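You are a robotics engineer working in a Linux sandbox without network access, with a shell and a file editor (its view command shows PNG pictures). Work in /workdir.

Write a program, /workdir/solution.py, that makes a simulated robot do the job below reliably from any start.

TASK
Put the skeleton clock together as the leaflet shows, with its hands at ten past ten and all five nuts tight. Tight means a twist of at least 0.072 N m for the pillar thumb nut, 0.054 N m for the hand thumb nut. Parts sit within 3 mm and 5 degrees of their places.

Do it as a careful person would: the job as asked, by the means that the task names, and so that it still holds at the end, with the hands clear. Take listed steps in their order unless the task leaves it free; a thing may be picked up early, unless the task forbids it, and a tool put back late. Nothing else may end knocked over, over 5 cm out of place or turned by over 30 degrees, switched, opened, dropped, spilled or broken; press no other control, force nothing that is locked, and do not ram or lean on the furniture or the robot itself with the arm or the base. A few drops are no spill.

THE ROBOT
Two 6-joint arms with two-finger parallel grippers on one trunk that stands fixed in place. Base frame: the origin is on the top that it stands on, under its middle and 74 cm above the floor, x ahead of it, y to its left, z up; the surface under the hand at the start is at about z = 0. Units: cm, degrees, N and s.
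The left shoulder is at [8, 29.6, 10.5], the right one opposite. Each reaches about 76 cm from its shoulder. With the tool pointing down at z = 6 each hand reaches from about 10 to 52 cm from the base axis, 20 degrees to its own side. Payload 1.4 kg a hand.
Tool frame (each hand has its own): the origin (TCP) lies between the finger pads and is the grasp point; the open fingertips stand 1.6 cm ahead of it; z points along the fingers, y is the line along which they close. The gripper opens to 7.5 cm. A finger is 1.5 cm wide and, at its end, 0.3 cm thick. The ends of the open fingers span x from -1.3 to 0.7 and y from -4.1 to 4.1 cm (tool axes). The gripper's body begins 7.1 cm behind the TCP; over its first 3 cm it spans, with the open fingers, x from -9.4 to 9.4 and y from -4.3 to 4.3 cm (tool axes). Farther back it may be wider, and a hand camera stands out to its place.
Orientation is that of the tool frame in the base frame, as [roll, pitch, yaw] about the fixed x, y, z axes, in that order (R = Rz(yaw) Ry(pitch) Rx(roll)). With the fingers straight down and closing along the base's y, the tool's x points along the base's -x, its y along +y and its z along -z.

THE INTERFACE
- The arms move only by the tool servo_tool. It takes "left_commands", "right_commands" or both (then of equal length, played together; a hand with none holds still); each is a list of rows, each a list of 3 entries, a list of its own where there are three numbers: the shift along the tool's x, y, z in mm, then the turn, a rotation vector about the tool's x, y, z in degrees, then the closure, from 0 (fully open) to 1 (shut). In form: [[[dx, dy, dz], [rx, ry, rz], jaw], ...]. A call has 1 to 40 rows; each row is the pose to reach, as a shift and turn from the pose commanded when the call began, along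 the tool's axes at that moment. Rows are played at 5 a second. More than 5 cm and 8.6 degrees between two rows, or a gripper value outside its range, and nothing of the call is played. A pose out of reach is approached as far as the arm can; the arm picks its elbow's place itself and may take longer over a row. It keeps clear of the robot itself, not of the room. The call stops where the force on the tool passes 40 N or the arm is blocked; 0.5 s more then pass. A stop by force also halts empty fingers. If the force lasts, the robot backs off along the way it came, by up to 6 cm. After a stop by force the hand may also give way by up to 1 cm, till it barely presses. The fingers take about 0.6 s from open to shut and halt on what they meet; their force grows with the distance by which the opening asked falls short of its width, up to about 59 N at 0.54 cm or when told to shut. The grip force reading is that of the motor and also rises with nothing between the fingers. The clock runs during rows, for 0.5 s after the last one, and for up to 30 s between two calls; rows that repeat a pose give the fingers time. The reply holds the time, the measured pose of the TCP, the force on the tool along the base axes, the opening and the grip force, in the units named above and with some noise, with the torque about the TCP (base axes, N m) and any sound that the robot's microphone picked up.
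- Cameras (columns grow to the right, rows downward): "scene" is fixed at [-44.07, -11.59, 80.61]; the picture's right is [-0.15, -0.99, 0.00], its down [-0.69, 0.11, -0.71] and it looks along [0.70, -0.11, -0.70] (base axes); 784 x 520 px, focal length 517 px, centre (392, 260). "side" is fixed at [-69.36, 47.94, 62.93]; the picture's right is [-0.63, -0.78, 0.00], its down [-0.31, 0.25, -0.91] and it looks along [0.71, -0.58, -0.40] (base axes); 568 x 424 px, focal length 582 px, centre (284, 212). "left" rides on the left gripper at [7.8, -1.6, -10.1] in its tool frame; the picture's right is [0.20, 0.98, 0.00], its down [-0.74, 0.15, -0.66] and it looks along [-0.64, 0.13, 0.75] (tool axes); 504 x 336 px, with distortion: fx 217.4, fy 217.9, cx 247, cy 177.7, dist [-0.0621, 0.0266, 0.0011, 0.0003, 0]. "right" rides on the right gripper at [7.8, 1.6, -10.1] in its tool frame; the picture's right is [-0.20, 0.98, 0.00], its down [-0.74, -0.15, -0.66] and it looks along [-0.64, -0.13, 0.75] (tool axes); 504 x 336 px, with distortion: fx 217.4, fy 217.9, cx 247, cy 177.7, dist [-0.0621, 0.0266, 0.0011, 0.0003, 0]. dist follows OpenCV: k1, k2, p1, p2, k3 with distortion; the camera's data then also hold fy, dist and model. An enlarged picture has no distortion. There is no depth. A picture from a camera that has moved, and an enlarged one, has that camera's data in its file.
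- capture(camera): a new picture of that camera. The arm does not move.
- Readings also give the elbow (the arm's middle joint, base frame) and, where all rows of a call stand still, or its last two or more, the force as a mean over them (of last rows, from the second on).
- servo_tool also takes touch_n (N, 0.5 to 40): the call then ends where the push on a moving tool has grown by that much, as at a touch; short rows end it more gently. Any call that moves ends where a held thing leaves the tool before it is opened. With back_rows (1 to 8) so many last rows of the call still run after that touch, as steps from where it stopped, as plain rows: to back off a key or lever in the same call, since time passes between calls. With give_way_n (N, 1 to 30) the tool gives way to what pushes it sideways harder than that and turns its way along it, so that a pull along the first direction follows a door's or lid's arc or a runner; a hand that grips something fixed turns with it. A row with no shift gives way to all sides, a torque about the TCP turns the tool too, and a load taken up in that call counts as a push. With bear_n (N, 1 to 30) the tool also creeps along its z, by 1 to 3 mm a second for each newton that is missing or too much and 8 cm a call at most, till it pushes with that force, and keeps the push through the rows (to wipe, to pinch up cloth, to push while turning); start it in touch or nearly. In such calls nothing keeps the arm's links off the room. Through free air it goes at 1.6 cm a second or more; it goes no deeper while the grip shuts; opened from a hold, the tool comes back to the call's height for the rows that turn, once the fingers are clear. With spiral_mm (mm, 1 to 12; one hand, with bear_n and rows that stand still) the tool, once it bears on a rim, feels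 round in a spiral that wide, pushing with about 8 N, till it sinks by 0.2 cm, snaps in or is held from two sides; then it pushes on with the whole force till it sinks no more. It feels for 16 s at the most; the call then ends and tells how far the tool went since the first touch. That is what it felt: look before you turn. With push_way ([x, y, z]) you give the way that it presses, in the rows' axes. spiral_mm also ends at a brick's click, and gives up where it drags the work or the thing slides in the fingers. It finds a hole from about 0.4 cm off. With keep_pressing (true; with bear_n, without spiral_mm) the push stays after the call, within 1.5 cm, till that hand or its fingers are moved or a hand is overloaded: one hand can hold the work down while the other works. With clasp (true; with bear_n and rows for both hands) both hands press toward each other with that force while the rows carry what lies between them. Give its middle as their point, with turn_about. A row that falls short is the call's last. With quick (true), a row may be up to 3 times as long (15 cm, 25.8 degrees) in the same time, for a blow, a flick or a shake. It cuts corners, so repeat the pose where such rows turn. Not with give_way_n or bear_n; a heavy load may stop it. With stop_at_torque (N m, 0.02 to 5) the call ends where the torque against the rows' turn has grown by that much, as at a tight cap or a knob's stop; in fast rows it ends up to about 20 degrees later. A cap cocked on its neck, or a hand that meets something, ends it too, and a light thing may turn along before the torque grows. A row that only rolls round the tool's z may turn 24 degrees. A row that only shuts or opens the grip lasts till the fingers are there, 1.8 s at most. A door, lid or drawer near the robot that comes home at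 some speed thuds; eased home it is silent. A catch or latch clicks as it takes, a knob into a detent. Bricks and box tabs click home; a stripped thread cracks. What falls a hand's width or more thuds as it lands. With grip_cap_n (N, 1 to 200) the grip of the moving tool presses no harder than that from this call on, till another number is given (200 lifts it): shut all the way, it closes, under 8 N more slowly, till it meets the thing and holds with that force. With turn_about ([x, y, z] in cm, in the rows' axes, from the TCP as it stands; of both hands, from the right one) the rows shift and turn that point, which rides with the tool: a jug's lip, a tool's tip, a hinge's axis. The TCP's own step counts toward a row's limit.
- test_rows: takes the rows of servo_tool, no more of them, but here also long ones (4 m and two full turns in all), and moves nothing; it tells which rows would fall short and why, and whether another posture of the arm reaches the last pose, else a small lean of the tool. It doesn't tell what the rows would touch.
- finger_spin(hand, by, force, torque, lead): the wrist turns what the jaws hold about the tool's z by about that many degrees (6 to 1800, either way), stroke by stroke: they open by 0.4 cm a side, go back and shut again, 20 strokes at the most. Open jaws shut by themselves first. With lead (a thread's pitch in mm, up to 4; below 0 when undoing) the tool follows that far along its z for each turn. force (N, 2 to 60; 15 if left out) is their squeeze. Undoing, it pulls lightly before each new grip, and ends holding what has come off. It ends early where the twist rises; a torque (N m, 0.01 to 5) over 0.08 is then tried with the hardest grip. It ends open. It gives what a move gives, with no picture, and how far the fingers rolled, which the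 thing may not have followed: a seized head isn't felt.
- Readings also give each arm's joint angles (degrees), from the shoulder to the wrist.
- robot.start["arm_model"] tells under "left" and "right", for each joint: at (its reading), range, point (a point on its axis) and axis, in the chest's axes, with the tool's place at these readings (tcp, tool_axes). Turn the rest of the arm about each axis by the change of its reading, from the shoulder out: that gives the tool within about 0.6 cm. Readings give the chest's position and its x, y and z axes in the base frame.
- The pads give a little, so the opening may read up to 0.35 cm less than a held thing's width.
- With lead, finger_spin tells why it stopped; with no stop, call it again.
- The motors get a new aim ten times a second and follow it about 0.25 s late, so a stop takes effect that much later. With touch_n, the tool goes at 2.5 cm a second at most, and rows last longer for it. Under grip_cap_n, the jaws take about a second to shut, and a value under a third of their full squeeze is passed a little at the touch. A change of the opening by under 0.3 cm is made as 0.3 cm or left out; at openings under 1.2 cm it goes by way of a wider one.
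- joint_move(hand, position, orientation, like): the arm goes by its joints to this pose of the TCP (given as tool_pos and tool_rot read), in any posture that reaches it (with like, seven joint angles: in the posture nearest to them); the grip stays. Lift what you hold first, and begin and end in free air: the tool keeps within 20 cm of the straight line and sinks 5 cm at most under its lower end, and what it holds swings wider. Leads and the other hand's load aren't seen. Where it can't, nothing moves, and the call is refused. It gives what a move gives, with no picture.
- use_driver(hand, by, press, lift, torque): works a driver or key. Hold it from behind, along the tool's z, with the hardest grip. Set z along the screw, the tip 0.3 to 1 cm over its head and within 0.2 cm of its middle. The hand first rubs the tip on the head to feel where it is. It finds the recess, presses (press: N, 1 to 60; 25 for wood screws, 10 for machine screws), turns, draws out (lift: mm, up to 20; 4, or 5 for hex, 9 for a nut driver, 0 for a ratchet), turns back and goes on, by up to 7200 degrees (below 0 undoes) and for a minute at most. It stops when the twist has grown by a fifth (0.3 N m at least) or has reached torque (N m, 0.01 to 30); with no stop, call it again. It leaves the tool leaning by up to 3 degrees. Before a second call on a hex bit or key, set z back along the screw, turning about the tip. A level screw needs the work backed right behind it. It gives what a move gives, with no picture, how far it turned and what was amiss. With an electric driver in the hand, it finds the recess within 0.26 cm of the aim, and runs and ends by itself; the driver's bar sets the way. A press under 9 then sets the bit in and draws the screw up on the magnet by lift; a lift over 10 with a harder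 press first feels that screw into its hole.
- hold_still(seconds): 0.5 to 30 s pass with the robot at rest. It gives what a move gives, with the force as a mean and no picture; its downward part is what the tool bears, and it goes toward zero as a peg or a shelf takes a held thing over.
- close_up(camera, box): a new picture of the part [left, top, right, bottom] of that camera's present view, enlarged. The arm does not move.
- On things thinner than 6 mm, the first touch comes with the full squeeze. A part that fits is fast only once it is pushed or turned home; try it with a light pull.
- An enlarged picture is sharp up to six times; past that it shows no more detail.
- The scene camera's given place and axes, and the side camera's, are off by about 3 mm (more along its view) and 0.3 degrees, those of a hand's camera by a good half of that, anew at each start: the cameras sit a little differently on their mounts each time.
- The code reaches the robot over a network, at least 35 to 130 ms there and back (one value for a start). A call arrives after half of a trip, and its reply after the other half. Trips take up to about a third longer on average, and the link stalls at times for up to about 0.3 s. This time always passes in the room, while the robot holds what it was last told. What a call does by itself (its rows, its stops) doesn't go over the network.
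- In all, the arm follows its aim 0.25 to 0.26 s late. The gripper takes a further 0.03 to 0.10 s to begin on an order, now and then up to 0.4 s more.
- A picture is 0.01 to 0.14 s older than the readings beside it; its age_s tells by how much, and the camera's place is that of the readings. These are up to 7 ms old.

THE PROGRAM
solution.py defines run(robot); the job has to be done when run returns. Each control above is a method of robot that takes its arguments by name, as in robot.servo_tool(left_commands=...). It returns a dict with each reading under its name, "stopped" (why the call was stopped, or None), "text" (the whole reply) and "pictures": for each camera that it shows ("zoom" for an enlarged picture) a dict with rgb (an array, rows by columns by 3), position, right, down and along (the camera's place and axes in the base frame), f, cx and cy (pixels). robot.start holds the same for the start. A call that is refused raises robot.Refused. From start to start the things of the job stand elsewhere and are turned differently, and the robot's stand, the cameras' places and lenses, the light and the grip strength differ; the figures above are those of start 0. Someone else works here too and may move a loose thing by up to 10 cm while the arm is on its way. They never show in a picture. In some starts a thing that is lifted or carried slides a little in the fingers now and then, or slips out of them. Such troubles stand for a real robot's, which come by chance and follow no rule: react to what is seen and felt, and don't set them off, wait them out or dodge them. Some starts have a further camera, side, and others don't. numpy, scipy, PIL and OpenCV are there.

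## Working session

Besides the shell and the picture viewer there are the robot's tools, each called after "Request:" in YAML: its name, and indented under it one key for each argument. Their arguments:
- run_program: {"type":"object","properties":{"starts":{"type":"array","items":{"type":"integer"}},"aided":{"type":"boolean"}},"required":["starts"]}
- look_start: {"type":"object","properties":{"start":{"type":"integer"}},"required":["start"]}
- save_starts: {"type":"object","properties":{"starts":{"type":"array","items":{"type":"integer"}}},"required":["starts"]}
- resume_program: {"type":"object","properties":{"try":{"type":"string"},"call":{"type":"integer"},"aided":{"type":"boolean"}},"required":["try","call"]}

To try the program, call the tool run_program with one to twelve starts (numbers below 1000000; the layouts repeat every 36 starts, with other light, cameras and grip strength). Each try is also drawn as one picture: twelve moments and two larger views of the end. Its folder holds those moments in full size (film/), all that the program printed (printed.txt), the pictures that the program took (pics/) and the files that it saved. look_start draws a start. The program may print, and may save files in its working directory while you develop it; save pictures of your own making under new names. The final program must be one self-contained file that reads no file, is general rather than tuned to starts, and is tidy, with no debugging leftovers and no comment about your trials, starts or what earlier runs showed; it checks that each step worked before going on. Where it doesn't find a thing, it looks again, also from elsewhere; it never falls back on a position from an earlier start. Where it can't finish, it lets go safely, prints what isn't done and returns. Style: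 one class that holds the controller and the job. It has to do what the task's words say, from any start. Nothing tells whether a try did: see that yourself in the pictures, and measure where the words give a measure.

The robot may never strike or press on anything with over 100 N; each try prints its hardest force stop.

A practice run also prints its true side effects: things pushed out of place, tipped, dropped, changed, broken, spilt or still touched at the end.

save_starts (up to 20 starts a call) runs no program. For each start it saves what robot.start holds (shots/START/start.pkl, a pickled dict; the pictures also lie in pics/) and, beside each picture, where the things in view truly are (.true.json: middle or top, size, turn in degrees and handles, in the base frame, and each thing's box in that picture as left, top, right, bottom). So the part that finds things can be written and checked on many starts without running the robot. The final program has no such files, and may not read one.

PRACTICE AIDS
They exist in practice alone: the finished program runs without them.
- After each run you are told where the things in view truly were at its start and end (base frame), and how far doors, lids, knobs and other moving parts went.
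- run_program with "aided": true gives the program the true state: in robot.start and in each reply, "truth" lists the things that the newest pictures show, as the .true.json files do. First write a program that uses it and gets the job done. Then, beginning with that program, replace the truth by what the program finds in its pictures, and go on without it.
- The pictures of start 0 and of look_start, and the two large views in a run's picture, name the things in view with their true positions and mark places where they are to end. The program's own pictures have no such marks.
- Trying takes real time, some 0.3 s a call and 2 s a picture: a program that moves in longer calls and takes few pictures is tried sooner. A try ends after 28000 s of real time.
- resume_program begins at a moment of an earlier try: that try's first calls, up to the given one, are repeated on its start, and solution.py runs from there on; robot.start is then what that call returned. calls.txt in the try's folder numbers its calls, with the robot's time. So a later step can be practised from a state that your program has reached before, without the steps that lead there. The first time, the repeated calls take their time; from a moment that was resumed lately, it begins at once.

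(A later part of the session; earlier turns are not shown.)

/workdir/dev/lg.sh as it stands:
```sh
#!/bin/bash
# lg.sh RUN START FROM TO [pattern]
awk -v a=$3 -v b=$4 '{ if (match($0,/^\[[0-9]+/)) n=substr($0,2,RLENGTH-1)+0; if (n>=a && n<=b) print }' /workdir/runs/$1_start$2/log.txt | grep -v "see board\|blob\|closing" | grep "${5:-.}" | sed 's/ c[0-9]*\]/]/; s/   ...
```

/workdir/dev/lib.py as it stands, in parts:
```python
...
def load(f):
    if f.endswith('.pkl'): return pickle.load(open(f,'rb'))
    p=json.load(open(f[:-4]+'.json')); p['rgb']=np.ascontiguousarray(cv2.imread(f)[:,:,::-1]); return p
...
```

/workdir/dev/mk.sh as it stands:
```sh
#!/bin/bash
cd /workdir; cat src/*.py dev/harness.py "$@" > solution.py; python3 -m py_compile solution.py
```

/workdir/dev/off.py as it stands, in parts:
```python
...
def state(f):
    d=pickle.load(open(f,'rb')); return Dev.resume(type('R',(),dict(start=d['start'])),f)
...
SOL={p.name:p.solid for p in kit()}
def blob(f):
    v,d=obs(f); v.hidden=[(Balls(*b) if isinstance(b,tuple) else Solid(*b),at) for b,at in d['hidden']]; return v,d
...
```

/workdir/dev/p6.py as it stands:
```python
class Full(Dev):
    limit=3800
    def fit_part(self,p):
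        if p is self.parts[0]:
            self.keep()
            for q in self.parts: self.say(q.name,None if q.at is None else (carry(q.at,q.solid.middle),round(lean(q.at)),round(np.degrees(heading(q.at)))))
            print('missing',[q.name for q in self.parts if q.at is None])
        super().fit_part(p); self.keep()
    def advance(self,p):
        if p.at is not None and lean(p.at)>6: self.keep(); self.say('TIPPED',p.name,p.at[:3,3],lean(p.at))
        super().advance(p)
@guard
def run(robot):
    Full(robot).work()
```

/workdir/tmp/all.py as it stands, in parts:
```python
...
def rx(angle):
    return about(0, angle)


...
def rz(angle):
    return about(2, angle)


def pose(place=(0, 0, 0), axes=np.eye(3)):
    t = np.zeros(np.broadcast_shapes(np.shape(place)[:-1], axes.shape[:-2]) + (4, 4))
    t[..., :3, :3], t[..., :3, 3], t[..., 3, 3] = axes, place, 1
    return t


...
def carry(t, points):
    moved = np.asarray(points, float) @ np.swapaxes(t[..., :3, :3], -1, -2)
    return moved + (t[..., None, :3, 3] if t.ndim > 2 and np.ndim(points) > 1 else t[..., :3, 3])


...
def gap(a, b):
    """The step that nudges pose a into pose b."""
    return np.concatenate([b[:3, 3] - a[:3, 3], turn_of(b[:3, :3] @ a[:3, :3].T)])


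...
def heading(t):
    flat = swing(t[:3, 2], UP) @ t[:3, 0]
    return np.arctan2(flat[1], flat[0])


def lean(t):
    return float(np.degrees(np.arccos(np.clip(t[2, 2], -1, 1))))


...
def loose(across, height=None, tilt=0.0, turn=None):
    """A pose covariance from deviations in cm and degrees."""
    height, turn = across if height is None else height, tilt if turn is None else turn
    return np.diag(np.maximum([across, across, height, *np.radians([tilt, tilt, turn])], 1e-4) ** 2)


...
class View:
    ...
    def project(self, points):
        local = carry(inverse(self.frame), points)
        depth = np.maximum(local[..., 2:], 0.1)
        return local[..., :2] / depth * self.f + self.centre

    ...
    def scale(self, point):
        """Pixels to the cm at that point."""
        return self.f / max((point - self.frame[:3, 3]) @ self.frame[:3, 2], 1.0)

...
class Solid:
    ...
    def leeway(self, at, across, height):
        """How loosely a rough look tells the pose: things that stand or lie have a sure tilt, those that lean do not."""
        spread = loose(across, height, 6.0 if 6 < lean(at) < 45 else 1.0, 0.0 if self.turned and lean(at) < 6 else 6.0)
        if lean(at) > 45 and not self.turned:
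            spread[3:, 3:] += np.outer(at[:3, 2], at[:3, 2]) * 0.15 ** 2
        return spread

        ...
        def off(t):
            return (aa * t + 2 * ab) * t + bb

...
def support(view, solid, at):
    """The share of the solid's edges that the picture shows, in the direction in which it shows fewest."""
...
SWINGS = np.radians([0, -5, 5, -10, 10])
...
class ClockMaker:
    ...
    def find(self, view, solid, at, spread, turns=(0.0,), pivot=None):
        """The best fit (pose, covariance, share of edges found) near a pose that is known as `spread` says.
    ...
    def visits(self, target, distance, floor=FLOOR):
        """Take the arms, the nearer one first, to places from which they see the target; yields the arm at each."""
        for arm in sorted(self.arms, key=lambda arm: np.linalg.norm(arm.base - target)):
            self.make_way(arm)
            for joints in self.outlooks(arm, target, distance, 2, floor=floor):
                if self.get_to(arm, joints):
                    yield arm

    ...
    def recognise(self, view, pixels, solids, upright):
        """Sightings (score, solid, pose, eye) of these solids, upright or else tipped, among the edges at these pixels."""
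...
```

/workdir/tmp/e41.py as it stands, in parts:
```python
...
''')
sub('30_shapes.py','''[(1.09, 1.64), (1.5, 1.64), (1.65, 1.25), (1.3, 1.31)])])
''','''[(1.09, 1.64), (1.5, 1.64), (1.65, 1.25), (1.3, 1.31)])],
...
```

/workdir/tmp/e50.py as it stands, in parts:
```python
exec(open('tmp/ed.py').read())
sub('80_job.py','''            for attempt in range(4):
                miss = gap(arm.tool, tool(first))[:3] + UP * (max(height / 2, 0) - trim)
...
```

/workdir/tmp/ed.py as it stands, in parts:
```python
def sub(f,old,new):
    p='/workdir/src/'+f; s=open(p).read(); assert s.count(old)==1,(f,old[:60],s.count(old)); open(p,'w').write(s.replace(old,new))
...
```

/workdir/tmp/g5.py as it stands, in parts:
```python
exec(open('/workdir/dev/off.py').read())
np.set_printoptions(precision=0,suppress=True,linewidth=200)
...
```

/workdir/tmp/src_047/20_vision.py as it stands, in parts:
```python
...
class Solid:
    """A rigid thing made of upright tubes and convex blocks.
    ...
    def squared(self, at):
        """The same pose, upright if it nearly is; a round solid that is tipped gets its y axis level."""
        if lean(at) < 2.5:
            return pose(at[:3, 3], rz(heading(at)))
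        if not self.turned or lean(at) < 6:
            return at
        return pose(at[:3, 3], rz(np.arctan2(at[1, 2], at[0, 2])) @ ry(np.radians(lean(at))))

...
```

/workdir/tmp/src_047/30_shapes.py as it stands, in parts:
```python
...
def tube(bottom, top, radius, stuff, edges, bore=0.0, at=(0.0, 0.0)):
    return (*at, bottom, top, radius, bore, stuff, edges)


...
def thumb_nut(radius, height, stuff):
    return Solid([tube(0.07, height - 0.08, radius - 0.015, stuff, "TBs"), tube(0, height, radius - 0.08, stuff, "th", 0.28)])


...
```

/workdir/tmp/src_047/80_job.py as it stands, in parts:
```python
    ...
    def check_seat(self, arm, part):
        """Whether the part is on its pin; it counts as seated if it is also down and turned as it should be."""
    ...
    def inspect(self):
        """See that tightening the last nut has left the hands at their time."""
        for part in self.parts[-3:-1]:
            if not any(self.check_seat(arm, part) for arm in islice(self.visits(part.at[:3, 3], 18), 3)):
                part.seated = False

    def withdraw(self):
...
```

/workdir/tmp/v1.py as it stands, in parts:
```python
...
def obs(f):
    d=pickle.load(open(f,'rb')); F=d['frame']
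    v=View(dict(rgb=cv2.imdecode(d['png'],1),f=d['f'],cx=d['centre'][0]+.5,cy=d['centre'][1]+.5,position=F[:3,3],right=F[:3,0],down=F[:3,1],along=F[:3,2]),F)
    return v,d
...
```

```bash
cd /workdir; for s in 110 111 112 113 114 116 117 119 120 122 123 125; do echo -n "$s "; grep "RESULT minute hand\|RESULT hour hand" runs/047_start$s/log.txt | awk '{gsub(/\]/,"",$NF); printf "%s %s; ", $5, $NF}'; echo; done; grep -n "escape wheel\|TROUBLE" runs/047_start112/log.txt | grep -v blob | cut -c1-150 | head -30
```

```text
110 hour 0.08; minute -1.82; hour -0.11; minute ; 
111 hour 1.19; minute -0.06; hour 1.28; minute 0.03; 
112 hour 0.41; minute 0.16; hour -0.13; minute 0.21; 
113 hour 0.09; minute -6.21; minute -1.38; hour -0.65; minute -5.95; 
114 hour -1.45; minute 0.56; hour -2.17; minute 1.76; 
116 hour 1.84; minute -0.28; hour 1.71; minute 0.45; 
117 hour -0.03; minute -0.02; 
119 hour 0.16; minute ; hour -0.15; minute -0.64; 
120 hour -0.27; minute -0.03; hour -1.06; minute 0.13; 
122 hour ; minute ; hour 0.19; minute -1.81; 
123 hour 0.24; minute 0.52; hour 0.14; minute 0.79; 
125 hour -1.04; minute -0.81; hour -0.78; minute -2.15; 
47:[86 t104 c16]   found [('escape wheel', 0.58, [37.0, 9.0]), ('minute wheel', 0.37, [40.0, 11.0])]
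100:[146 t162 c39]   found [('minute wheel', 0.46, [48.0, 22.0]), ('escape wheel', 0.24, [42.0, 20.0])]
110:[148 t162 c40] escape wheel (array([37.33,  8.99,  1.87]), 0, 0)
248:[277 t344 c53] plan escape wheel 1.2 left True [25.03  1.28  2.6 ] 16.0 [-34.49  24.53   3.02 -42.84   0.1    3.69] [-56.25  17.06   5.68 -33.79  
249:[279 t348 c53]   see escape wheel [0.04 0.04] [ 1.12 -1.71  1.2   0.11  0.15 -0.06]
250:[279 t348 c53] TROUBLE the escape wheel is not where it was
259:[292 t358 c55]   tipped [('escape wheel', 0.27, [42.0, 5.0], 74), ('escape wheel', 0.27, [42.0, 5.0], 74)]
268:[303 t368 c58]   tipped [('escape wheel', 0.3, [41.0, 5.0], 72), ('escape wheel', 0.3, [41.0, 6.0], 72)]
276:[313 t378 c59]   tipped [('escape wheel', 0.21, [37.0, 74.0], 132)]
306:[337 t396 c65]   tipped [('escape wheel', 0.35, [42.0, 5.0], 73), ('escape wheel', 0.34, [42.0, 6.0], 73)]
316:[355 t415 c68]   tipped [('escape wheel', 0.17, [38.0, 67.0], 129)]
370:[425 t491 c82]   tipped [('escape wheel', 0.39, [41.0, 5.0], 75), ('escape wheel', 0.38, [41.0, 5.0], 75)]
374:[425 t491 c83] TIPPED escape wheel [41.24  5.48  0.42] 74.65
375:[427 t499 c83]   see escape wheel [0.32 0.28] [ 0.38 -0.2   0.19 -0.07 -0.07  2.89]
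376:[427 t499 c83] TROUBLE the escape wheel is not where it was
385:[439 t508 c86]   tipped [('escape wheel', 0.25, [42.0, 5.0], 73)]
396:[456 t525 c89]   tipped [('escape wheel', 0.35, [42.0, 5.0], 73), ('escape wheel', 0.35, [42.0, 5.0], 73)]
408:[475 t543 c92]   tipped [('escape wheel', 0.31, [41.0, 6.0], 74), ('escape wheel', 0.31, [41.0, 6.0], 74)]
420:[486 t551 c94]   tipped [('escape wheel', 0.25, [52.0, -25.0], 33), ('escape wheel', 0.24, [52.0, -25.0], 34)]
422:[486 t551 c96]   tipped [('escape wheel', 0.17, [47.0, -14.0], 34)]
429:[502 t575 c98]   tipped [('escape wheel', 0.22, [42.0, 5.0], 72), ('escape wheel', 0.17, [42.0, 6.0], 71)]
442:[514 t585 c101]   tipped [('escape wheel', 0.29, [41.0, 5.0], 73), ('escape wheel', 0.27, [41.0, 5.0], 73)]
481:[555 t621 c110]   tipped [('escape wheel', 0.33, [41.0, 6.0], 74)]
488:[566 t633 c112]   tipped [('escape wheel', 0.27, [42.0, 5.0], 73), ('escape wheel', 0.18, [42.0, 5.0], 73)]
490:[566 t633 c112] TIPPED escape wheel [41.68  5.46  0.47] 73.27
491:[569 t644 c113]   see escape wheel [0.31 0.34] [-0.05 -0.22 -0.04 -0.45 -0.69 -9.82]
492:[571 t649 c114]   see escape wheel [0.23 0.29] [ 0.12  0.2   0.01 -0.2  -0.38  0.22]
493:[571 t649 c114] TROUBLE the escape wheel is not where it was
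499:[582 t661 c116]   tipped [('escape wheel', 0.3, [42.0, 6.0], 74)]
508:[594 t671 c117]   found [('escape wheel', 0.21, [44.0, 18.0])]
```

```bash
cd /workdir; grep -n "hand nut" runs/047_start117/log.txt | sed -n 5,9p | cut -c1-200; sed -n 950,956p runs/047_start117/log.txt | cut -c1-160; grep -n "escape wheel" runs/047_start112/log.txt | grep -v "blob\|tipped\|found" | sed -n 10,26p | cut -c1-150; ls runs/047_start112/o | head -0; o=runs/047_start112/o; o2=runs/047_start117/o; ls $o | grep jpg | awk -F. '$1>=270 && $1<=760' | tr '\n' ' ' | cut -c1-900; ls $o2 | grep jpg | awk -F. '$1>=1120 && $1<=1135' | tr '\n' ' '
```

```text
105:[125 t138 c44]   tipped [('hand nut', 0.28, [12.0, 55.0], 12), ('hand nut', 0.26, [12.0, 55.0], 12)]
106:[125 t138 c44]   tipped [('hand nut', 0.47, [61.0, -7.0], 180), ('hand nut', 0.47, [61.0, -7.0], 180)]
108:[125 t138 c46]   tipped [('hand nut', 0.31, [30.0, -26.0], 180), ('hand nut', 0.3, [30.0, -26.0], 180)]
134:[165 t199 c58]   found [('barrel', 0.63, [28.0, 69.0]), ('hand nut', 0.29, [29.0, 71.0])]
154:[166 t199 c59] hand nut (array([60.67, -7.  ,  0.58]), 180, -180)
[1123 t2170 c140]   see hand nut [0.71 0.67] [ 0.06 -0.03 -0.16 -0.13  0.19 -0.03]
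[1125 t2173 c141]   see hand nut [0.66 0.64] [-0.04  0.26  0.06  0.11  0.19  0.13]
[1125 t2173 c141] KEEP 1125
[1125 t2173 c141] TIPPED hand nut [61.23 -7.25  1.27] 178.92
[1125 t2173 c148] TROUBLE the hand nut cannot be reached
[1129 t2187 c148] KEEP 1129
[1129 t2187 c148] TIPPED hand nut [61.23 -7.25  1.27] 178.92
492:[571 t649 c114]   see escape wheel [0.23 0.29] [ 0.12  0.2   0.01 -0.2  -0.38  0.22]
493:[571 t649 c114] TROUBLE the escape wheel is not where it was
618:[716 t792 c143] TIPPED escape wheel [41.84  5.56  0.55] 73.78
619:[718 t797 c144]   see escape wheel [0.49 0.47] [-0.2   0.    0.05  0.05  0.11  0.4 ]
620:[720 t801 c145]   see escape wheel [0.42 0.47] [ 0.18 -0.01  0.1   0.16  0.06 -0.08]
622:[720 t801 c145] TIPPED escape wheel [41.83  5.56  0.7 ] 74.04
623:[720 t801 c149] plan escape wheel 1.2 right False [ 48.   -33.     0.05] 65.0 [ 26.76  49.47 -26.27 -39.93  24.55 -49.99] [  -8.07    5.84   47.77
624:[723 t817 c150]   see escape wheel [0.62 0.65] [-0.19  0.03  0.07 -0.02  0.04 -0.13]
625:[725 t820 c150]   see escape wheel [0.57 0.6 ] [-0.18 -0.03 -0.22 -0.18  0.27  0.02]
627:[727 t824 c150]   see escape wheel [0.55 0.58] [ 0.03 -0.03 -0.   -0.12 -0.27  0.05]
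629:[729 t826 c150]   see escape wheel [0.53 0.56] [-0.02 -0.    0.01  0.04  0.07 -0.01]
636:[740 t845 c151]   see escape wheel [0.59 0.56] [ 0.1   0.04  0.13 -0.17  0.24  0.05]
637:[740 t845 c152] plan escape wheel 1.2 right True [25.06  1.32  2.6 ] 16.0 [ -5.92  31.97  -9.21 -37.69   1.35   4.8 ] [ 56.26  16.62   5.69 -34.7 
638:[742 t849 c152]   see escape wheel [0.55 0.54] [-0.14 -0.04 -0.1  -0.32  0.29  0.01]
639:[744 t853 c152]   see escape wheel [0.58 0.57] [ 0.04  0.07 -0.03 -0.2   0.31  0.09]
641:[746 t857 c152]   see escape wheel [0.58 0.58] [-0.04  0.02  0.01 -0.21  0.31  0.03]
643:[748 t859 c152]   see escape wheel [0.57 0.57] [-0.03  0.01 -0.09 -0.21  0.39  0.04]
0270.jpg 0272.jpg 0273.jpg 0276.jpg 0277.jpg 0279.jpg 0285.jpg 0286.jpg 0296.jpg 0297.jpg 0316.jpg 0317.jpg 0318.jpg 0331.jpg 0332.jpg 0348.jpg 0349.jpg 0382.jpg 0383.jpg 0384.jpg 0394.jpg 0395.jpg 0403.jpg 0404.jpg 0405.jpg 0414.jpg 0415.jpg 0427.jpg 0432.jpg 0433.jpg 0442.jpg 0443.jpg 0451.jpg 0460.jpg 0468.jpg 0469.jpg 0470.jpg 0478.jpg 0496.jpg 0497.jpg 0506.jpg 0527.jpg 0528.jpg 0539.jpg 0540.jpg 0548.jpg 0549.jpg 0550.jpg 0559.jpg 0560.jpg 0561.jpg 0569.jpg 0571.jpg 0576.jpg 0577.jpg 0586.jpg 0587.jpg 0599.jpg 0608.jpg 0626.jpg 0627.jpg 0628.jpg 0650.jpg 0651.jpg 0661.jpg 0669.jpg 0670.jpg 0678.jpg 0679.jpg 0697.jpg 0698.jpg 0699.jpg 0708.jpg 0709.jpg 0710.jpg 0718.jpg 0720.jpg 0723.jpg 0725.jpg 0727.jpg 0729.jpg 0732.jpg 0734.jpg 0736.jpg 0740.jpg 0742.jpg 0744.jpg 0746.jpg 0748.jpg 0751.jpg 0753.jpg 0754.jpg 0756.jpg 0757.jpg 0759.jpg 0760.jpg 
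1123.jpg 1125.jpg 1131.jpg 1133.jpg 
```

```bash
cd /workdir; o=runs/047_start112/o; o2=runs/047_start117/o; python3 dev/view.py tmp/a.png 4 380 $o/0279.jpg $o/0427.jpg $o/0569.jpg $o/0571.jpg $o/0718.jpg $o/0723.jpg $o2/1123.jpg $o2/1131.jpg; grep -n "escape wheel\|large wheel\|minute wheel\|pillar nut 1" runs/047_start110/log.txt | grep -v "blob\|tipped\|found" | grep -B2 "TROUBLE\|TIPPED" | cut -c1-130 | head -40; sed -n 1,75p src/65_search.py | grep -n "def recognise" -A16
```

```text
159:[176 t244 c40]   see large wheel [0.69 0.67] [ 0.24  0.37  0.26  0.37 -0.14  0.04]
160:[178 t248 c40]   see large wheel [0.07 0.03] [ 0.5  -0.86  0.91 -0.62 -1.12 -0.71]
161:[178 t248 c40] TROUBLE the large wheel is not where it was
193:[198 t258 c46] TIPPED large wheel [62.09 17.34  0.18] 50.48
194:[200 t268 c46]   see large wheel [0.64 0.64] [ 0.22 -0.22  0.18  0.03  0.22 -0.72]
195:[202 t272 c46]   see large wheel [0.64 0.62] [-0.03 -0.11  0.02 -0.09 -0.09 -0.16]
197:[202 t272 c46] TIPPED large wheel [62.28 17.01  0.37] 50.37
--
290:[299 t420 c57] plan escape wheel 1.2 right True [19.35 -4.88  2.6 ] 16.0 [ 35.98  17.62  10.5  -43.54  -1.13  -5.35] [ 59.73  
291:[302 t431 c57]   see escape wheel [0.2  0.19] [-0.13 -0.89 -0.65  1.42  0.49 -0.05]
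292:[302 t431 c57] TROUBLE the escape wheel is not where it was
543:[594 t746 c118] TIPPED escape wheel [ 63.94 -30.44   0.88] 72.93
544:[596 t756 c119]   see escape wheel [0.36 0.21] [-2.45  0.72  0.25  0.34  0.46 -9.95]
545:[596 t756 c119] TROUBLE the escape wheel is not where it was
720:[856 t1034 c162] TIPPED escape wheel [ 30.05 -12.7    0.35] 74.81
721:[859 t1047 c162]   see escape wheel [0.63 0.59] [ 0.23 -0.02  0.32  0.18 -0.08  0.13]
722:[861 t1051 c162]   see escape wheel [0.49 0.54] [ 0.    0.02 -0.1  -0.5  -0.12 -0.07]
724:[861 t1051 c162] TIPPED escape wheel [ 30.28 -12.71   0.58] 74.44
--
731:[869 t1071 c169]   see escape wheel [0.65 0.66] [ 0.02  0.   -0.   -0.01 -0.01 -0.  ]
738:[880 t1093 c171]   see escape wheel [0.18 0.56] [  0.04  -0.03   0.16  -4.96  14.84 -32.16]
740:[880 t1093 c171] TIPPED escape wheel [ 41.24 -18.25   0.24] 15.52
741:[880 t1093 c172] plan escape wheel 1.2 right True [19.29 -4.85  2.6 ] 16.0 [ 15.98  37.81 -19.23 -18.47   0.08 -13.21] [ 59.89
742:[882 t1098 c173]   see escape wheel [0.41 0.47] [-0.11 -0.32  0.12 -0.99 15.27 -1.93]
744:[882 t1098 c173] TIPPED escape wheel [ 41.13 -18.57   0.36] 30.9
745:[882 t1098 c174] plan escape wheel 1.2 right True [19.29 -4.85  2.6 ] 32.0 [ 15.25  39.29 -21.25 -18.54  -0.07 -13.25] [ 70.41
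746:[884 t1102 c175]   see escape wheel [0.15 0.12] [ 0.55  0.03  0.39 -1.38  5.35  0.75]
747:[884 t1102 c175] TROUBLE the escape wheel is not where it was
770:[902 t1117 c180] TIPPED escape wheel [ 38.34 -18.34   0.37] 73.98
771:[905 t1133 c180]   see escape wheel [0.64 0.62] [ 0.17 -0.09  0.18  0.1  -0.08  0.2 ]
772:[907 t1137 c181]   see escape wheel [0.34 0.58] [ 0.01 -0.06 -0.03 -1.6  -0.36 -1.06]
774:[907 t1137 c181] TIPPED escape wheel [ 38.52 -18.5    0.53] 72.41
--
860:[1003 t1290 c202]   see pillar nut 1 [0.25 0.28] [ 0.27  0.43  0.32  0.59 -0.75  0.33]
862:[1005 t1294 c202]   see pillar nut 1 [0.15 0.04] [-0.38  0.41 -0.43 -0.37  1.35  0.57]
863:[1005 t1294 c202] TROUBLE the pillar nut 1 is not where it was
--
1231:[1491 t2496 c238] plan minute wheel 1.2 left True [20.88 -9.45  8.32] 24.0 [-37.18  41.89 -17.64 -47.65   2.47   7.4 ] [-70.4
1232:[1495 t2513 c239]   see minute wheel [0.04 0.01] [ 1.6  -3.11  0.63 -0.84 -0.75 -0.34]
1233:[1495 t2513 c239] TROUBLE the minute wheel is not where it was
65:    def recognise(self, view, pixels, solids, upright):
66-        """Sightings (score, solid, pose, eye) of these solids, upright or else tipped, among the edges at these pixels."""
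67-        low, high = pixels.min(0), pixels.max(0)
68-        size = np.linalg.norm(high - low) / view.scale(view.on_level((low + high) / 2, 1))
69-        cells = tuple(np.clip(pixels, 0, view.size - 1).astype(int).T[::-1])
70-        sightings = []
71-        for solid in (solid for solid in solids if size > 1.2 * solid.radius - 0.5):
72-            guesses = [self.rest(solid, axes, view, (low + high) / 2) for axes in solid.stances(upright)]
73-            reach = 0.5 + max(size / 5, size / 2 - solid.radius)
74-            for match, guess in slide(view, solid, guesses, reach, 3, grain=0.06 + solid.radius / 40):
75-                guess = self.rest(solid, guess[:3, :3], view, view.project(carry(guess, solid.middle)))
```

View /workdir/tmp/a.png

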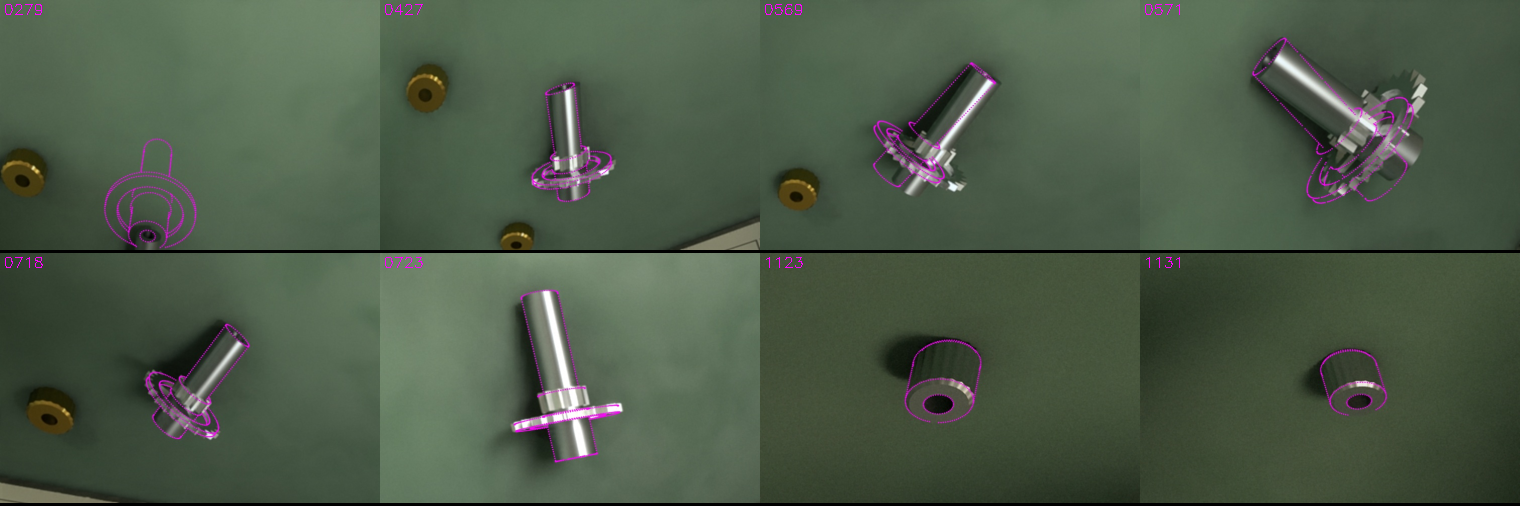

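```bash
cd /workdir; grep -n "^class Solid" -A22 src/20_vision.py | cut -c1-170; grep -n "^def slide" -A42 src/20_vision.py | cut -c1-190
```

```text
92:class Solid:
93-    """A rigid thing made of upright tubes and convex blocks.
94-
95-    A tube is (x, y, bottom, top, radius, bore, stuff, edges); `edges` names those that show in
96-    pictures: t(op rim), b(ottom rim), s(ides), h(ole); capitals stand for toothed or rounded rims.
97-    `rolls` are the turns about its axis, from its x axis up, with which it may lie on its tube.
98-    """
99-
100-    def __init__(self, tubes=(), blocks=(), rolls=()):
101-        self.tubes, self.blocks, self.rolls = list(tubes), list(blocks), rolls
102-        self.round = np.array([t[:6] for t in self.tubes], float).reshape(-1, 6)
103-        ring = np.array([(np.cos(a), np.sin(a), 0) for a in np.arange(16) * np.pi / 8])
104-        self.pieces = [(np.vstack([ring * r + (x, y, lo), ring * r + (x, y, hi)]), stuff)
105-                       for x, y, lo, hi, r, _, stuff, _ in self.tubes] + [(b[0], b[2]) for b in self.blocks]
106-        self.corners = np.vstack([corners for corners, _ in self.pieces])
107-        self.middle = (self.corners.min(0) + self.corners.max(0)) / 2
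108-        self.radius = np.linalg.norm(self.corners - self.middle, axis=1).max()
109-        self.turned = not self.blocks
110-
111-    def stances(self, upright):
112-        """The ways in which the solid may stand upright, or else lean or lie on the table."""
113-        spins = [0] if self.turned else np.arange(24) * np.pi / 12
114-        if upright:
353:def slide(view, solid, guesses, reach, keep=3, grain=0.12):
354-    """Slide each guess across the picture by up to `reach` cm; the best (score, pose), best first."""
355-    middle = carry(guesses[0], solid.middle)
356-    shrink = max(1.0, round(2 * grain * view.scale(middle)) / 2)
357-    span = int(reach * view.scale(middle) / shrink) + 1
358-    maps = [np.pad(m, span + 2) for m in view.edges(shrink)]
359-    found = []
360-    for guess in guesses:
361-        _, pixels, normals, sharp = visible_edges(view, solid, guess, most=200)
362-        if len(pixels) < 8:
363-            continue
364-        cells = np.round((pixels + 0.5) / shrink - 0.5).astype(int) + 2
365-        kinds = np.round(np.arctan2(normals[:, 1], normals[:, 0]) / (np.pi / 8)).astype(int) % 8
366-        crowd = ((cdist(pixels, pixels) < 1.5 * shrink) & (np.abs(normals @ normals.T) > 0.9)).sum(1)
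367-        weights = np.sqrt(sharp) / crowd
368-        score = np.zeros((2 * span + 1, 2 * span + 1), np.float32)
369-        for (u, v), kind, weight in zip(cells, kinds, weights / weights.sum()):
370-            score += np.float32(weight) * maps[kind][v:v + 2 * span + 1, u:u + 2 * span + 1]
371-        rows, columns = np.nonzero(score >= cv2.dilate(score, np.ones((5, 5))))
372-        centre = carry(guess, solid.middle)
373-        for i in np.argsort(-score[rows, columns])[:keep]:
374-            pixel = view.project(centre) + (np.array([columns[i], rows[i]]) - span) * shrink
375-            moved = view.frame[:3, 3] + view.rays(pixel) * ((centre - view.frame[:3, 3]) @ view.frame[:3, 2])
376-            found.append((float(score[rows[i], columns[i]]), shifted(guess, moved - centre)))
377-    return sorted(found, key=lambda f: -f[0])[:keep]
378-
379-
380-def cover(view, bodies, shrink, grow=0.0):
381-    """Which pixels of the shrunk picture these bodies (shape, pose) fill, each grown by that many cm."""
382-    mask = np.zeros(np.ceil(view.size[::-1] / shrink).astype(int), np.uint8)
383-    for body, at in bodies:
384-        if isinstance(body, Balls):
385-            shapes = [(centre[None], radius) for centre, radius in zip(body.centres, body.radii)]
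386-        else:
387-            shapes = [(carry(at, corners), 0.0) for corners, _ in body.pieces]
388-        for points, radius in shapes:
389-            depth = (points - view.frame[:3, 3]) @ view.frame[:3, 2]
390-            if depth.min() > radius + 1:
391-                hull = cv2.convexHull(np.clip(view.project(points) / shrink, -9000, 9000).round().astype(np.int32))
392-                cv2.fillConvexPoly(mask, hull, 1)
393-                cv2.polylines(mask, [np.vstack([hull, hull[:1]])], False, 1, int(2 * (radius + grow) * view.f / depth.mean() / shrink) + 1)
394-    return mask > 0
395-
```

```bash
cd /workdir; W=175 dev/lg.sh 047 125 160 330 | grep "plan\|TROU\|!!\|TIPP\|set down" | cut -c1-260 | head -20; echo; W=150 dev/lg.sh 047 110 1575 1640 | grep "plan\|TROU\|!!\|TIPP\|set down\|RESULT" | head; grep "^ !! \(22[0-2]\|26[4-6]\)" runs/047_start125/log.txt | cut -c1-330
```

```text
 !! 168 servo_tool stopped in row 9 (left hand): the held thing left the tool; the commanded pose is now the measured one | time: 215.4 left joints allow a turn about the tool
[170 t217] TROUBLE the barrel slipped out of the fingers
[181 t225] plan barrel 1.2 left True [30.36 17.19 2.6 ] 24.0 [ 15.09 26.94 1.64 -51.25 6.62 14.57] [-21.91 -7.35 35.02 -41.8 -19.35 -51.5 ]
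[214 t271] plan large wheel 1.2 left True [31.06 13.92 2.6 ] 12.0 [ 82.68 -21.5 53.83 -22.77 -6.91 37.79] [ -47.98 -0.49 30.85 -32.74 11.28 -103.09]
 !! 217 servo_tool None | time: 282.2 left hand out of reach, approached as far as the arm can: row 9 (row 9: the arm would meet the robot's body; short by 0.6 cm and 1.0 degr
 !! 220 servo_tool None | time: 284.8 left hand out of reach, approached as far as the arm can: row 2 (row 2: the arm would meet the robot's body; short by 0.3 cm and 1.0 degr
[222 t286] TROUBLE the arm was stopped on its way down
 !! 226 test_rows None | left hand would fall short: row 13, 14, 15, 16, 17, 18, 19 (row 13: the arm would meet the robot's body; short by 1.6 cm and 1.0 degrees; no clear pos
 !! 227 test_rows None | left hand would fall short: row 13, 14, 15, 16, 17, 18, 19 (row 13: the arm would meet the robot's body; short by 1.5 cm and 0.0 degrees; no clear pos
 !! 228 test_rows None | left hand would fall short: row 13, 14, 15, 16, 17, 18, 19 (row 13: the arm would meet the robot's body; short by 1.0 cm and 0.0 degrees; no clear pos
 !! 229 test_rows None | left hand would fall short: row 5, 6, 7, 8, 9, 10, 11, 12, 13, 14, 15, 16, 17, 18, 19 (row 5: the arm would meet the robot's body; short by 0.2 cm and
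 !! 230 test_rows None | left hand would fall short: row 12, 13, 14, 15, 16, 17, 18, 19 (row 12: the arm would meet the robot's body; short by 0.3 cm and 2.0 degrees; no clear
 !! 231 test_rows None | left hand would fall short: row 13, 14, 15, 17, 18, 19 (row 13: the arm would meet the robot's body; short by 0.7 cm and 0.0 degrees; no clear posture
 !! 232 test_rows None | left hand would fall short: row 13, 14, 15, 16, 17, 18, 19 (row 13: the arm would meet the robot's body; short by 1.7 cm and 1.0 degrees; no clear pos
 !! 233 test_rows None | left hand would fall short: row 5, 6, 7, 8, 9, 10, 11, 12, 13, 14, 15, 16, 17, 18, 19 (row 5: the arm would meet the robot's body; short by 0.1 cm and
 !! 234 test_rows None | left hand would fall short: row 12, 13, 14, 15, 16, 17, 18, 19 (row 12: the arm would meet the robot's body; short by 0.3 cm and 4.0 degrees; no clear
 !! 235 test_rows None | left hand would fall short: row 13, 14, 15, 16, 17, 18, 19 (row 13: the arm would meet the robot's body; short by 1.5 cm and 0.0 degrees; no clear pos
 !! 236 test_rows None | left hand would fall short: row 14, 15, 16, 17, 18, 19 (row 14: the arm would meet the robot's body; short by 1.6 cm and 0.0 degrees; no clear posture
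 !! 237 test_rows None | left hand would fall short: row 13, 14, 15, 16, 17, 18, 19 (row 13: the arm would meet the robot's body; short by 1.7 cm and 1.0 degrees; no clear pos
 !! 238 test_rows None | left hand would fall short: row 13, 14, 15, 18, 19 (row 13: the arm would meet the robot's body; short by 0.9 cm and 0.0 degrees; no clear posture rea

[1587 t2624] TROUBLE a place is out of reach
[1594 t2637] set down [-0.11 -0.11 0.2 ]
[1597 t2641] plan minute wheel 1.2 right True [20.88 -9.45 8.32] 8.0 [ 17.46 -9.87 46.33 -43.84 -0.12 -2. ] [ 49.09 -1.4 19.8 -23.92 -4.89 -41.7 ]
[1612 t2662] TROUBLE the backboard is not where it was
[1619 t2678] set down [-0.13 0.08 0.09]
[1625 t2685] plan minute wheel 1.2 left True [20.92 -9.1 8.32] 24.0 [-63.86 -1.89 40.76 -62.52 -4.97 -9.17] [-70.43 22.65 -8.29 -34.24 12.96 33.62]
```

```bash
cd /workdir; cat > tmp/e51.py <<'E'
exec(open('tmp/ed.py').read())
sub('20_vision.py','''with which it may lie on its tube.
    """

    def __init__(self, tubes=(), blocks=(), rolls=()):
        self.tubes, self.blocks, self.rolls = list(tubes), list(blocks), rolls
''','''with which it may lie on its tube.
    A `reversible` solid is the same at both ends.
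    """

    def __init__(self, tubes=(), blocks=(), rolls=(), reversible=False):
        self.tubes, self.blocks, self.rolls, self.reversible = list(tubes), list(blocks), rolls, reversible
''')
sub('20_vision.py','''        if lean(at) < 2.5:
            return pose(at[:3, 3], rz(heading(at)))
''','''        if self.reversible and lean(at) > 120:
            at = at @ pose(2 * self.middle, rx(np.pi))
        if lean(at) < 2.5:
            return pose(at[:3, 3], rz(heading(at)))
''')
sub('30_shapes.py','''    return Solid([tube(0.07, height - 0.08, radius - 0.015, stuff, "TBs"), tube(0, height, radius - 0.08, stuff, "th", 0.28)])
''','''    return Solid([tube(0.07, height - 0.08, radius - 0.015, stuff, "TBs"), tube(0, height, radius - 0.08, stuff, "th", 0.28)],
                 reversible=True)
''')
sub('80_job.py','''            if not any(self.check_seat(arm, part) for arm in islice(self.visits(part.at[:3, 3], 18), 3)):
                part.seated = False
''','''            part.seated = any(self.check_seat(arm, part) and part.seated for arm in islice(self.visits(part.at[:3, 3], 18), 3))
''')
E
python3 tmp/e51.py; cat dev/off.py | cut -c1-200; grep -n "def note" -A16 dev/harness.py | cut -c1-200; grep -n "def blob" -A8 dev/harness.py | cut -c1-200; grep -n "    def rest" -A12 src/65_search.py; grep -n "^def fit" -A50 src/20_vision.py | cut -c1-170
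```

```text
exec(open('/workdir/tmp/v1.py').read().split("if __name__")[0])
_h=open('/workdir/dev/harness.py').read().replace("LOG = open('log.txt', 'w') if os.path.basename(os.getcwd()) != 'workdir' else None","LOG=None"); exec(_h)
def state(f):
    d=pickle.load(open(f,'rb')); return Dev.resume(type('R',(),dict(start=d['start'])),f)
allth=pickle.load(open('/workdir/tmp/allth.pkl','rb'))
SOL={p.name:p.solid for p in kit()}
def blob(f):
    v,d=obs(f); v.hidden=[(Balls(*b) if isinstance(b,tuple) else Solid(*b),at) for b,at in d['hidden']]; return v,d
def blobsheet(fs,cols=5,w=300):
    ims=[];L=[]
    for f in fs:
        v,d=blob(f); im=draw(v,[(SOL[d['name']],d['at'])] if d['name'] else [],k=1)
        ims.append(im); L.append(f"{f[-8:-4]} {d['name']} {d['found']:.2f}")
    sheet(ims,'/workdir/tmp/a.png',cols,w,L)
24:    def note(self, name, view, solid, at, found, step):
25-        self.say('  see', name, np.array(found, float), step * [1, 1, 1, 57, 57, 57])
26-        k = 1.5; im = cv2.resize(view.rgb, None, fx=k, fy=k, interpolation=cv2.INTER_CUBIC)
27-        for (u, v) in (visible_edges(view, solid, at)[1] + .5) * k - .5: cv2.circle(im, (int(u * 16), int(v * 16)), 12, (255, 0, 255), -1, cv2.LINE_AA, 4)
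28-        os.makedirs('o', exist_ok=True); cv2.imwrite(f'o/{self.calls:04d}.jpg', im[:, :, ::-1])
29-        pickle.dump(dict(name=name, shot=self.shots, frame=view.frame, told=view.told, at=at, found=found, joints=[a.joints for a in self.arms], reads=[a.read for a in self.arms], widths=[a.width f
30-    def blob(self, view, points):
31-        self.say('  blob', points.mean(0)[:2], len(points))
32-        os.makedirs('b', exist_ok=True)
33-        pickle.dump(dict(name=None, points=points, frame=view.frame, at=None, found=0, f=view.f, centre=view.centre, peg=self.peg_board.at, hidden=[((b.centres, b.radii) if isinstance(b, Balls) els
34-    def quad(self, view, arm):
35-        os.makedirs('q', exist_ok=True)
36-        pickle.dump(dict(frame=view.frame, f=view.f, centre=view.centre, arm=arm.name, reads=[a.read for a in self.arms], widths=[a.width for a in self.arms], ats=[t.at for t in self.things], png=c
37-    def keep(self):
38-        d = {k: v for k, v in self.__dict__.items() if not callable(v) and k not in ('robot', 'reply', 'lenses', 'arms', 'things', 'parts', 'board', 'leaflet', 'peg_board', 'aimed', 'shunned')}
39-        d['T'] = [{k: v for k, v in t.__dict__.items() if k in ('at', 'spread', 'seated', 'tight', 'near', 'sure')} for t in self.things]
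40-        d['A'] = [{**a.__dict__, 'held': a.held and self.things.index(a.held)} for a in self.arms]
30:    def blob(self, view, points):
31-        self.say('  blob', points.mean(0)[:2], len(points))
32-        os.makedirs('b', exist_ok=True)
33-        pickle.dump(dict(name=None, points=points, frame=view.frame, at=None, found=0, f=view.f, centre=view.centre, peg=self.peg_board.at, hidden=[((b.centres, b.radii) if isinstance(b, Balls) els
34-    def quad(self, view, arm):
35-        os.makedirs('q', exist_ok=True)
36-        pickle.dump(dict(frame=view.frame, f=view.f, centre=view.centre, arm=arm.name, reads=[a.read for a in self.arms], widths=[a.width for a in self.arms], ats=[t.at for t in self.things], png=c
37-    def keep(self):
38-        d = {k: v for k, v in self.__dict__.items() if not callable(v) and k not in ('robot', 'reply', 'lenses', 'arms', 'things', 'parts', 'board', 'leaflet', 'peg_board', 'aimed', 'shunned')}
58:    def rest(self, solid, axes, view, pixel):
59-        """The pose in which the solid, so turned, rests with its middle at that pixel."""
60-        corners, height = (solid.corners - solid.middle) @ axes.T, 1.0
61-        for _ in range(3):
62-            height += self.sunk(corners + view.on_level(pixel, height))
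63-        return pose(view.on_level(pixel, height) - axes @ solid.middle, axes)
64-
65-    def recognise(self, view, pixels, solids, upright):
66-        """Sightings (score, solid, pose, eye) of these solids, upright or else tipped, among the edges at these pixels."""
67-        low, high = pixels.min(0), pixels.max(0)
68-        size = np.linalg.norm(high - low) / view.scale(view.on_level((low + high) / 2, 1))
69-        cells = tuple(np.clip(pixels, 0, view.size - 1).astype(int).T[::-1])
70-        sightings = []
291:def fit(views, solid, start, spread, reach=0.3, mean=None):
292-    """Fit the solid's edges to the views.
293-
294-    `spread` is the 6 x 6 covariance of the pose round `mean`; `reach` (cm) is how far off the edges
295-    of `start` may lie. Returns the pose, its covariance and the share of edges that were found.
296-    """
297-    mean = start if mean is None else mean
298-    prior = np.linalg.inv(spread)
299-    at, known, found = start, prior, 0.0
300-    finest = min(0.7 / v.scale(carry(start, solid.middle)) for v in views)
301-    stages = [reach / 2]
302-    while stages[-1] > 1.3 * finest:
303-        stages.append(max(stages[-1] / 2.2, finest))
304-    for width in stages + stages[-1:]:
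305-        lines = []
306-        for view in views:
307-            points, pixels, normals, sharp = visible_edges(view, solid, at)
308-            if len(points) > 5:
309-                scale = view.scale(carry(at, solid.middle))
310-                sigma = np.maximum(width * scale, np.where(sharp < 1, max(0.05 * scale, 0.7), 0.7))
311-                blur = 0.8 if width * scale < 5 else 1.6
312-                place, clear = edge_peaks(view, pixels, normals, int(2.5 * sigma.max()) + 1, blur)
313-                lines.append((view, points, pixels, normals, sharp, sigma, place, clear))
314-        if not lines:
315-            return start, spread, 0.0
316-        for _ in range(4):
317-            known, pull, hits, total = prior.copy(), prior @ gap(at, mean), 0.0, 0.0
318-            for view, points, pixels, normals, sharp, sigma, place, clear in lines:
319-                world = carry(at, points)
320-                now = view.project(world)
321-                miss = place - ((now - pixels) * normals).sum(1)[:, None]
322-                likely = clear * np.exp(-0.5 * (miss / sigma[:, None]) ** 2)
323-                weight = likely.sum(1)
324-                error = (likely * miss).sum(1) / (weight + 1e-9)
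325-                depth = (world - view.frame[:3, 3]) @ view.frame[:3, 2]
326-                slope = np.column_stack([normals * view.f, -((now - view.centre) * normals).sum(1)])
327-                slope = slope / depth[:, None] @ view.frame[:3, :3].T
328-                slope = np.hstack([slope, np.cross(world - at[:3, 3], slope)])
329-                trust = sharp * weight / (weight + 0.25) / sigma ** 2 / 4
330-                known += slope.T @ (slope * trust[:, None])
331-                pull += slope.T @ (trust * error)
332-                hits += (sharp * (clear * np.exp(-0.5 * (miss / (1.6 * sigma[:, None])) ** 2)).max(1)).sum()
333-                total += sharp.sum()
334-            at, found = nudged(at, np.linalg.solve(known, pull)), hits / total
335-    return at, np.linalg.inv(known), found
336-
337-
338-def support(view, solid, at):
339-    """The share of the solid's edges that the picture shows, in the direction in which it shows fewest."""
340-    _, pixels, normals, sharp = visible_edges(view, solid, at)
341-    if len(pixels) < 8:
```

```bash
cd /workdir; dev/mk.sh dev/p6.py; head -c 1200 tmp/v1.py; echo; cat > tmp/r1.py <<'E'
exec(open('/workdir/dev/off.py').read())
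import glob,time
c=state('runs/047_start112/state_425.pkl')
true=pickle.load(open('runs/047_start112/o/0727.pkl','rb'))['at']
S=SOL['escape wheel']
def err(at): return '(%.1f %.0f)'%(np.linalg.norm(gap(at,true)[:2]),np.degrees(np.arccos(np.clip(at[:3,2]@true[:3,2],-1,1))))
for n in ('0427','0569','0571','0718','0720'):
    v,d=obs(f'runs/047_start112/o/{n}.pkl'); v.hidden=[]
    at=c.find(v,S,true,S.leeway(true,.3,.3)+loose(.2),SWINGS)[0]
    print(n,'logged',err(d['at']),'%.2f'%support(v,S,d['at']),'true',err(at),'%.2f'%support(v,S,at),end=' | ')
    px=v.project(carry(d['at'],c.parts[4].points))
    print([('%.2f'%s[0],'%.2f'%support(v,S,s[2]),err(s[2])) for s in c.recognise(v,px,[S],False)])
for f in sorted(glob.glob('runs/047_start112/b/*.pkl')):
    d=pickle.load(open(f,'rb'))
    if int(f[-8:-4])>280 and int(f[-8:-4])<720 and np.linalg.norm(d['points'].mean(0)[:2]-carry(true,S.middle)[:2])<2.5:
        v,d=blob(f); px=v.project(d['points'])
        at=c.find(v,S,true,S.leeway(true,.3,.3)+loose(.3),SWINGS)[0]
        print(f[-8:-4],'true',err(at),'%.2f'%support(v,S,at),'%.0f px/cm'%v.scale(at[:3,3]),[('%.2f'%s[0],'%.2f'%support(v,S,s[2]),err(s[2])) for s in c.recognise(v,px,[S],False)])
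E
ls runs/047_start112/state_4* ; python3 tmp/r1.py 2>&1 | cut -c1-190
```

```text
exec(open('/workdir/dev/lib.py').read())
def obs(f):
    d=pickle.load(open(f,'rb')); F=d['frame']
    v=View(dict(rgb=cv2.imdecode(d['png'],1),f=d['f'],cx=d['centre'][0]+.5,cy=d['centre'][1]+.5,position=F[:3,3],right=F[:3,0],down=F[:3,1],along=F[:3,2]),F)
    return v,d
if __name__=='__main__':
    ims=[]
    for n,S in ((285,CANNON),(299,CANNON),(321,HOUR_WHEEL),(341,HOUR_WHEEL),(411,HOUR_HAND),(446,MINUTE_HAND)):
        v,d=obs(f'runs/025_start4/o/{n:04d}.pkl'); im=draw(v,[(S,d['at'])],k=2,gain=1.5,crop=True); print(im.shape,v.scale(d['at'][:3,3]))
        k=520/max(im.shape[:2]); im=cv2.resize(im,None,fx=k,fy=k); c=np.zeros((520,520,3),np.uint8); c[:im.shape[0],:im.shape[1]]=im; ims.append(c)
    save(np.vstack([np.hstack(ims[:3]),np.hstack(ims[3:])]))

runs/047_start112/state_425.pkl
0427 logged (0.3 3) 0.28 true (0.3 2) 0.29 | [('0.40', '0.45', '(0.3 1)')]
0569 logged (0.3 9) 0.34 true (0.3 9) 0.32 | [('0.28', '0.33', '(0.3 10)'), ('0.18', '0.24', '(0.4 19)')]
0571 logged (0.3 9) 0.29 true (0.2 0) 0.55 | [('0.24', '0.28', '(0.3 9)'), ('0.20', '0.25', '(0.8 52)'), ('0.20', '0.24', '(0.6 38)')]
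0718 logged (0.2 0) 0.47 true (0.2 0) 0.47 | [('0.42', '0.47', '(0.2 0)'), ('0.42', '0.46', '(0.2 0)'), ('0.42', '0.46', '(0.2 0)')]
0720 logged (0.3 0) 0.47 true (0.3 0) 0.47 | [('0.43', '0.47', '(0.4 0)'), ('0.43', '0.47', '(0.4 0)')]
0291 true (0.1 0) 0.35 30 px/cm [('0.27', '0.35', '(0.2 0)'), ('0.27', '0.35', '(0.2 0)')]
0302 true (0.1 3) 0.45 29 px/cm [('0.30', '0.46', '(0.2 4)'), ('0.30', '0.45', '(0.1 4)'), ('0.28', '0.44', '(0.3 2)')]
0337 true (0.4 0) 0.41 34 px/cm [('0.34', '0.41', '(0.4 1)'), ('0.35', '0.41', '(0.4 1)')]
0422 true (0.2 1) 0.49 33 px/cm [('0.38', '0.49', '(0.3 1)'), ('0.39', '0.49', '(0.2 1)'), ('0.20', '0.28', '(0.2 73)')]
0438 true (0.4 4) 0.36 32 px/cm [('0.25', '0.35', '(0.4 4)')]
0456 true (0.2 0) 0.42 35 px/cm [('0.35', '0.43', '(0.2 1)'), ('0.35', '0.43', '(0.2 1)')]
0465 true (0.2 1) 0.60 44 px/cm []
0475 true (0.1 0) 0.43 32 px/cm [('0.31', '0.43', '(0.1 0)'), ('0.31', '0.43', '(0.0 0)'), ('0.31', '0.42', '(0.1 0)')]
0502 true (0.2 1) 0.42 39 px/cm [('0.17', '0.33', '(0.6 4)'), ('0.22', '0.35', '(0.4 2)')]
0512 true (0.2 3) 0.43 37 px/cm [('0.29', '0.44', '(0.5 4)'), ('0.27', '0.43', '(0.3 4)'), ('0.22', '0.37', '(0.4 2)')]
0535 true (0.2 1) 0.40 34 px/cm []
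0545 true (0.7 0) 0.50 43 px/cm []
0555 true (0.1 1) 0.42 35 px/cm [('0.33', '0.41', '(0.0 0)')]
0566 true (0.2 0) 0.41 30 px/cm [('0.27', '0.40', '(0.2 1)'), ('0.18', '0.33', '(0.1 10)')]
0582 true (0.2 0) 0.41 30 px/cm [('0.30', '0.40', '(0.2 0)')]
0592 true (0.2 0) 0.36 35 px/cm [('0.26', '0.39', '(0.2 4)'), ('0.18', '0.32', '(0.2 2)')]
0604 true (0.4 1) 0.44 39 px/cm [('0.37', '0.43', '(0.4 1)')]
0635 true (0.3 2) 0.40 26 px/cm [('0.22', '0.38', '(0.3 5)'), ('0.18', '0.35', '(0.9 1)')]
0656 true (0.4 2) 0.31 37 px/cm [('0.37', '0.47', '(0.2 0)')]
0675 true (0.4 0) 0.47 39 px/cm [('0.39', '0.47', '(0.4 0)'), ('0.39', '0.47', '(0.4 0)')]
0716 true (0.2 0) 0.40 31 px/cm [('0.31', '0.39', '(0.2 0)')]
```

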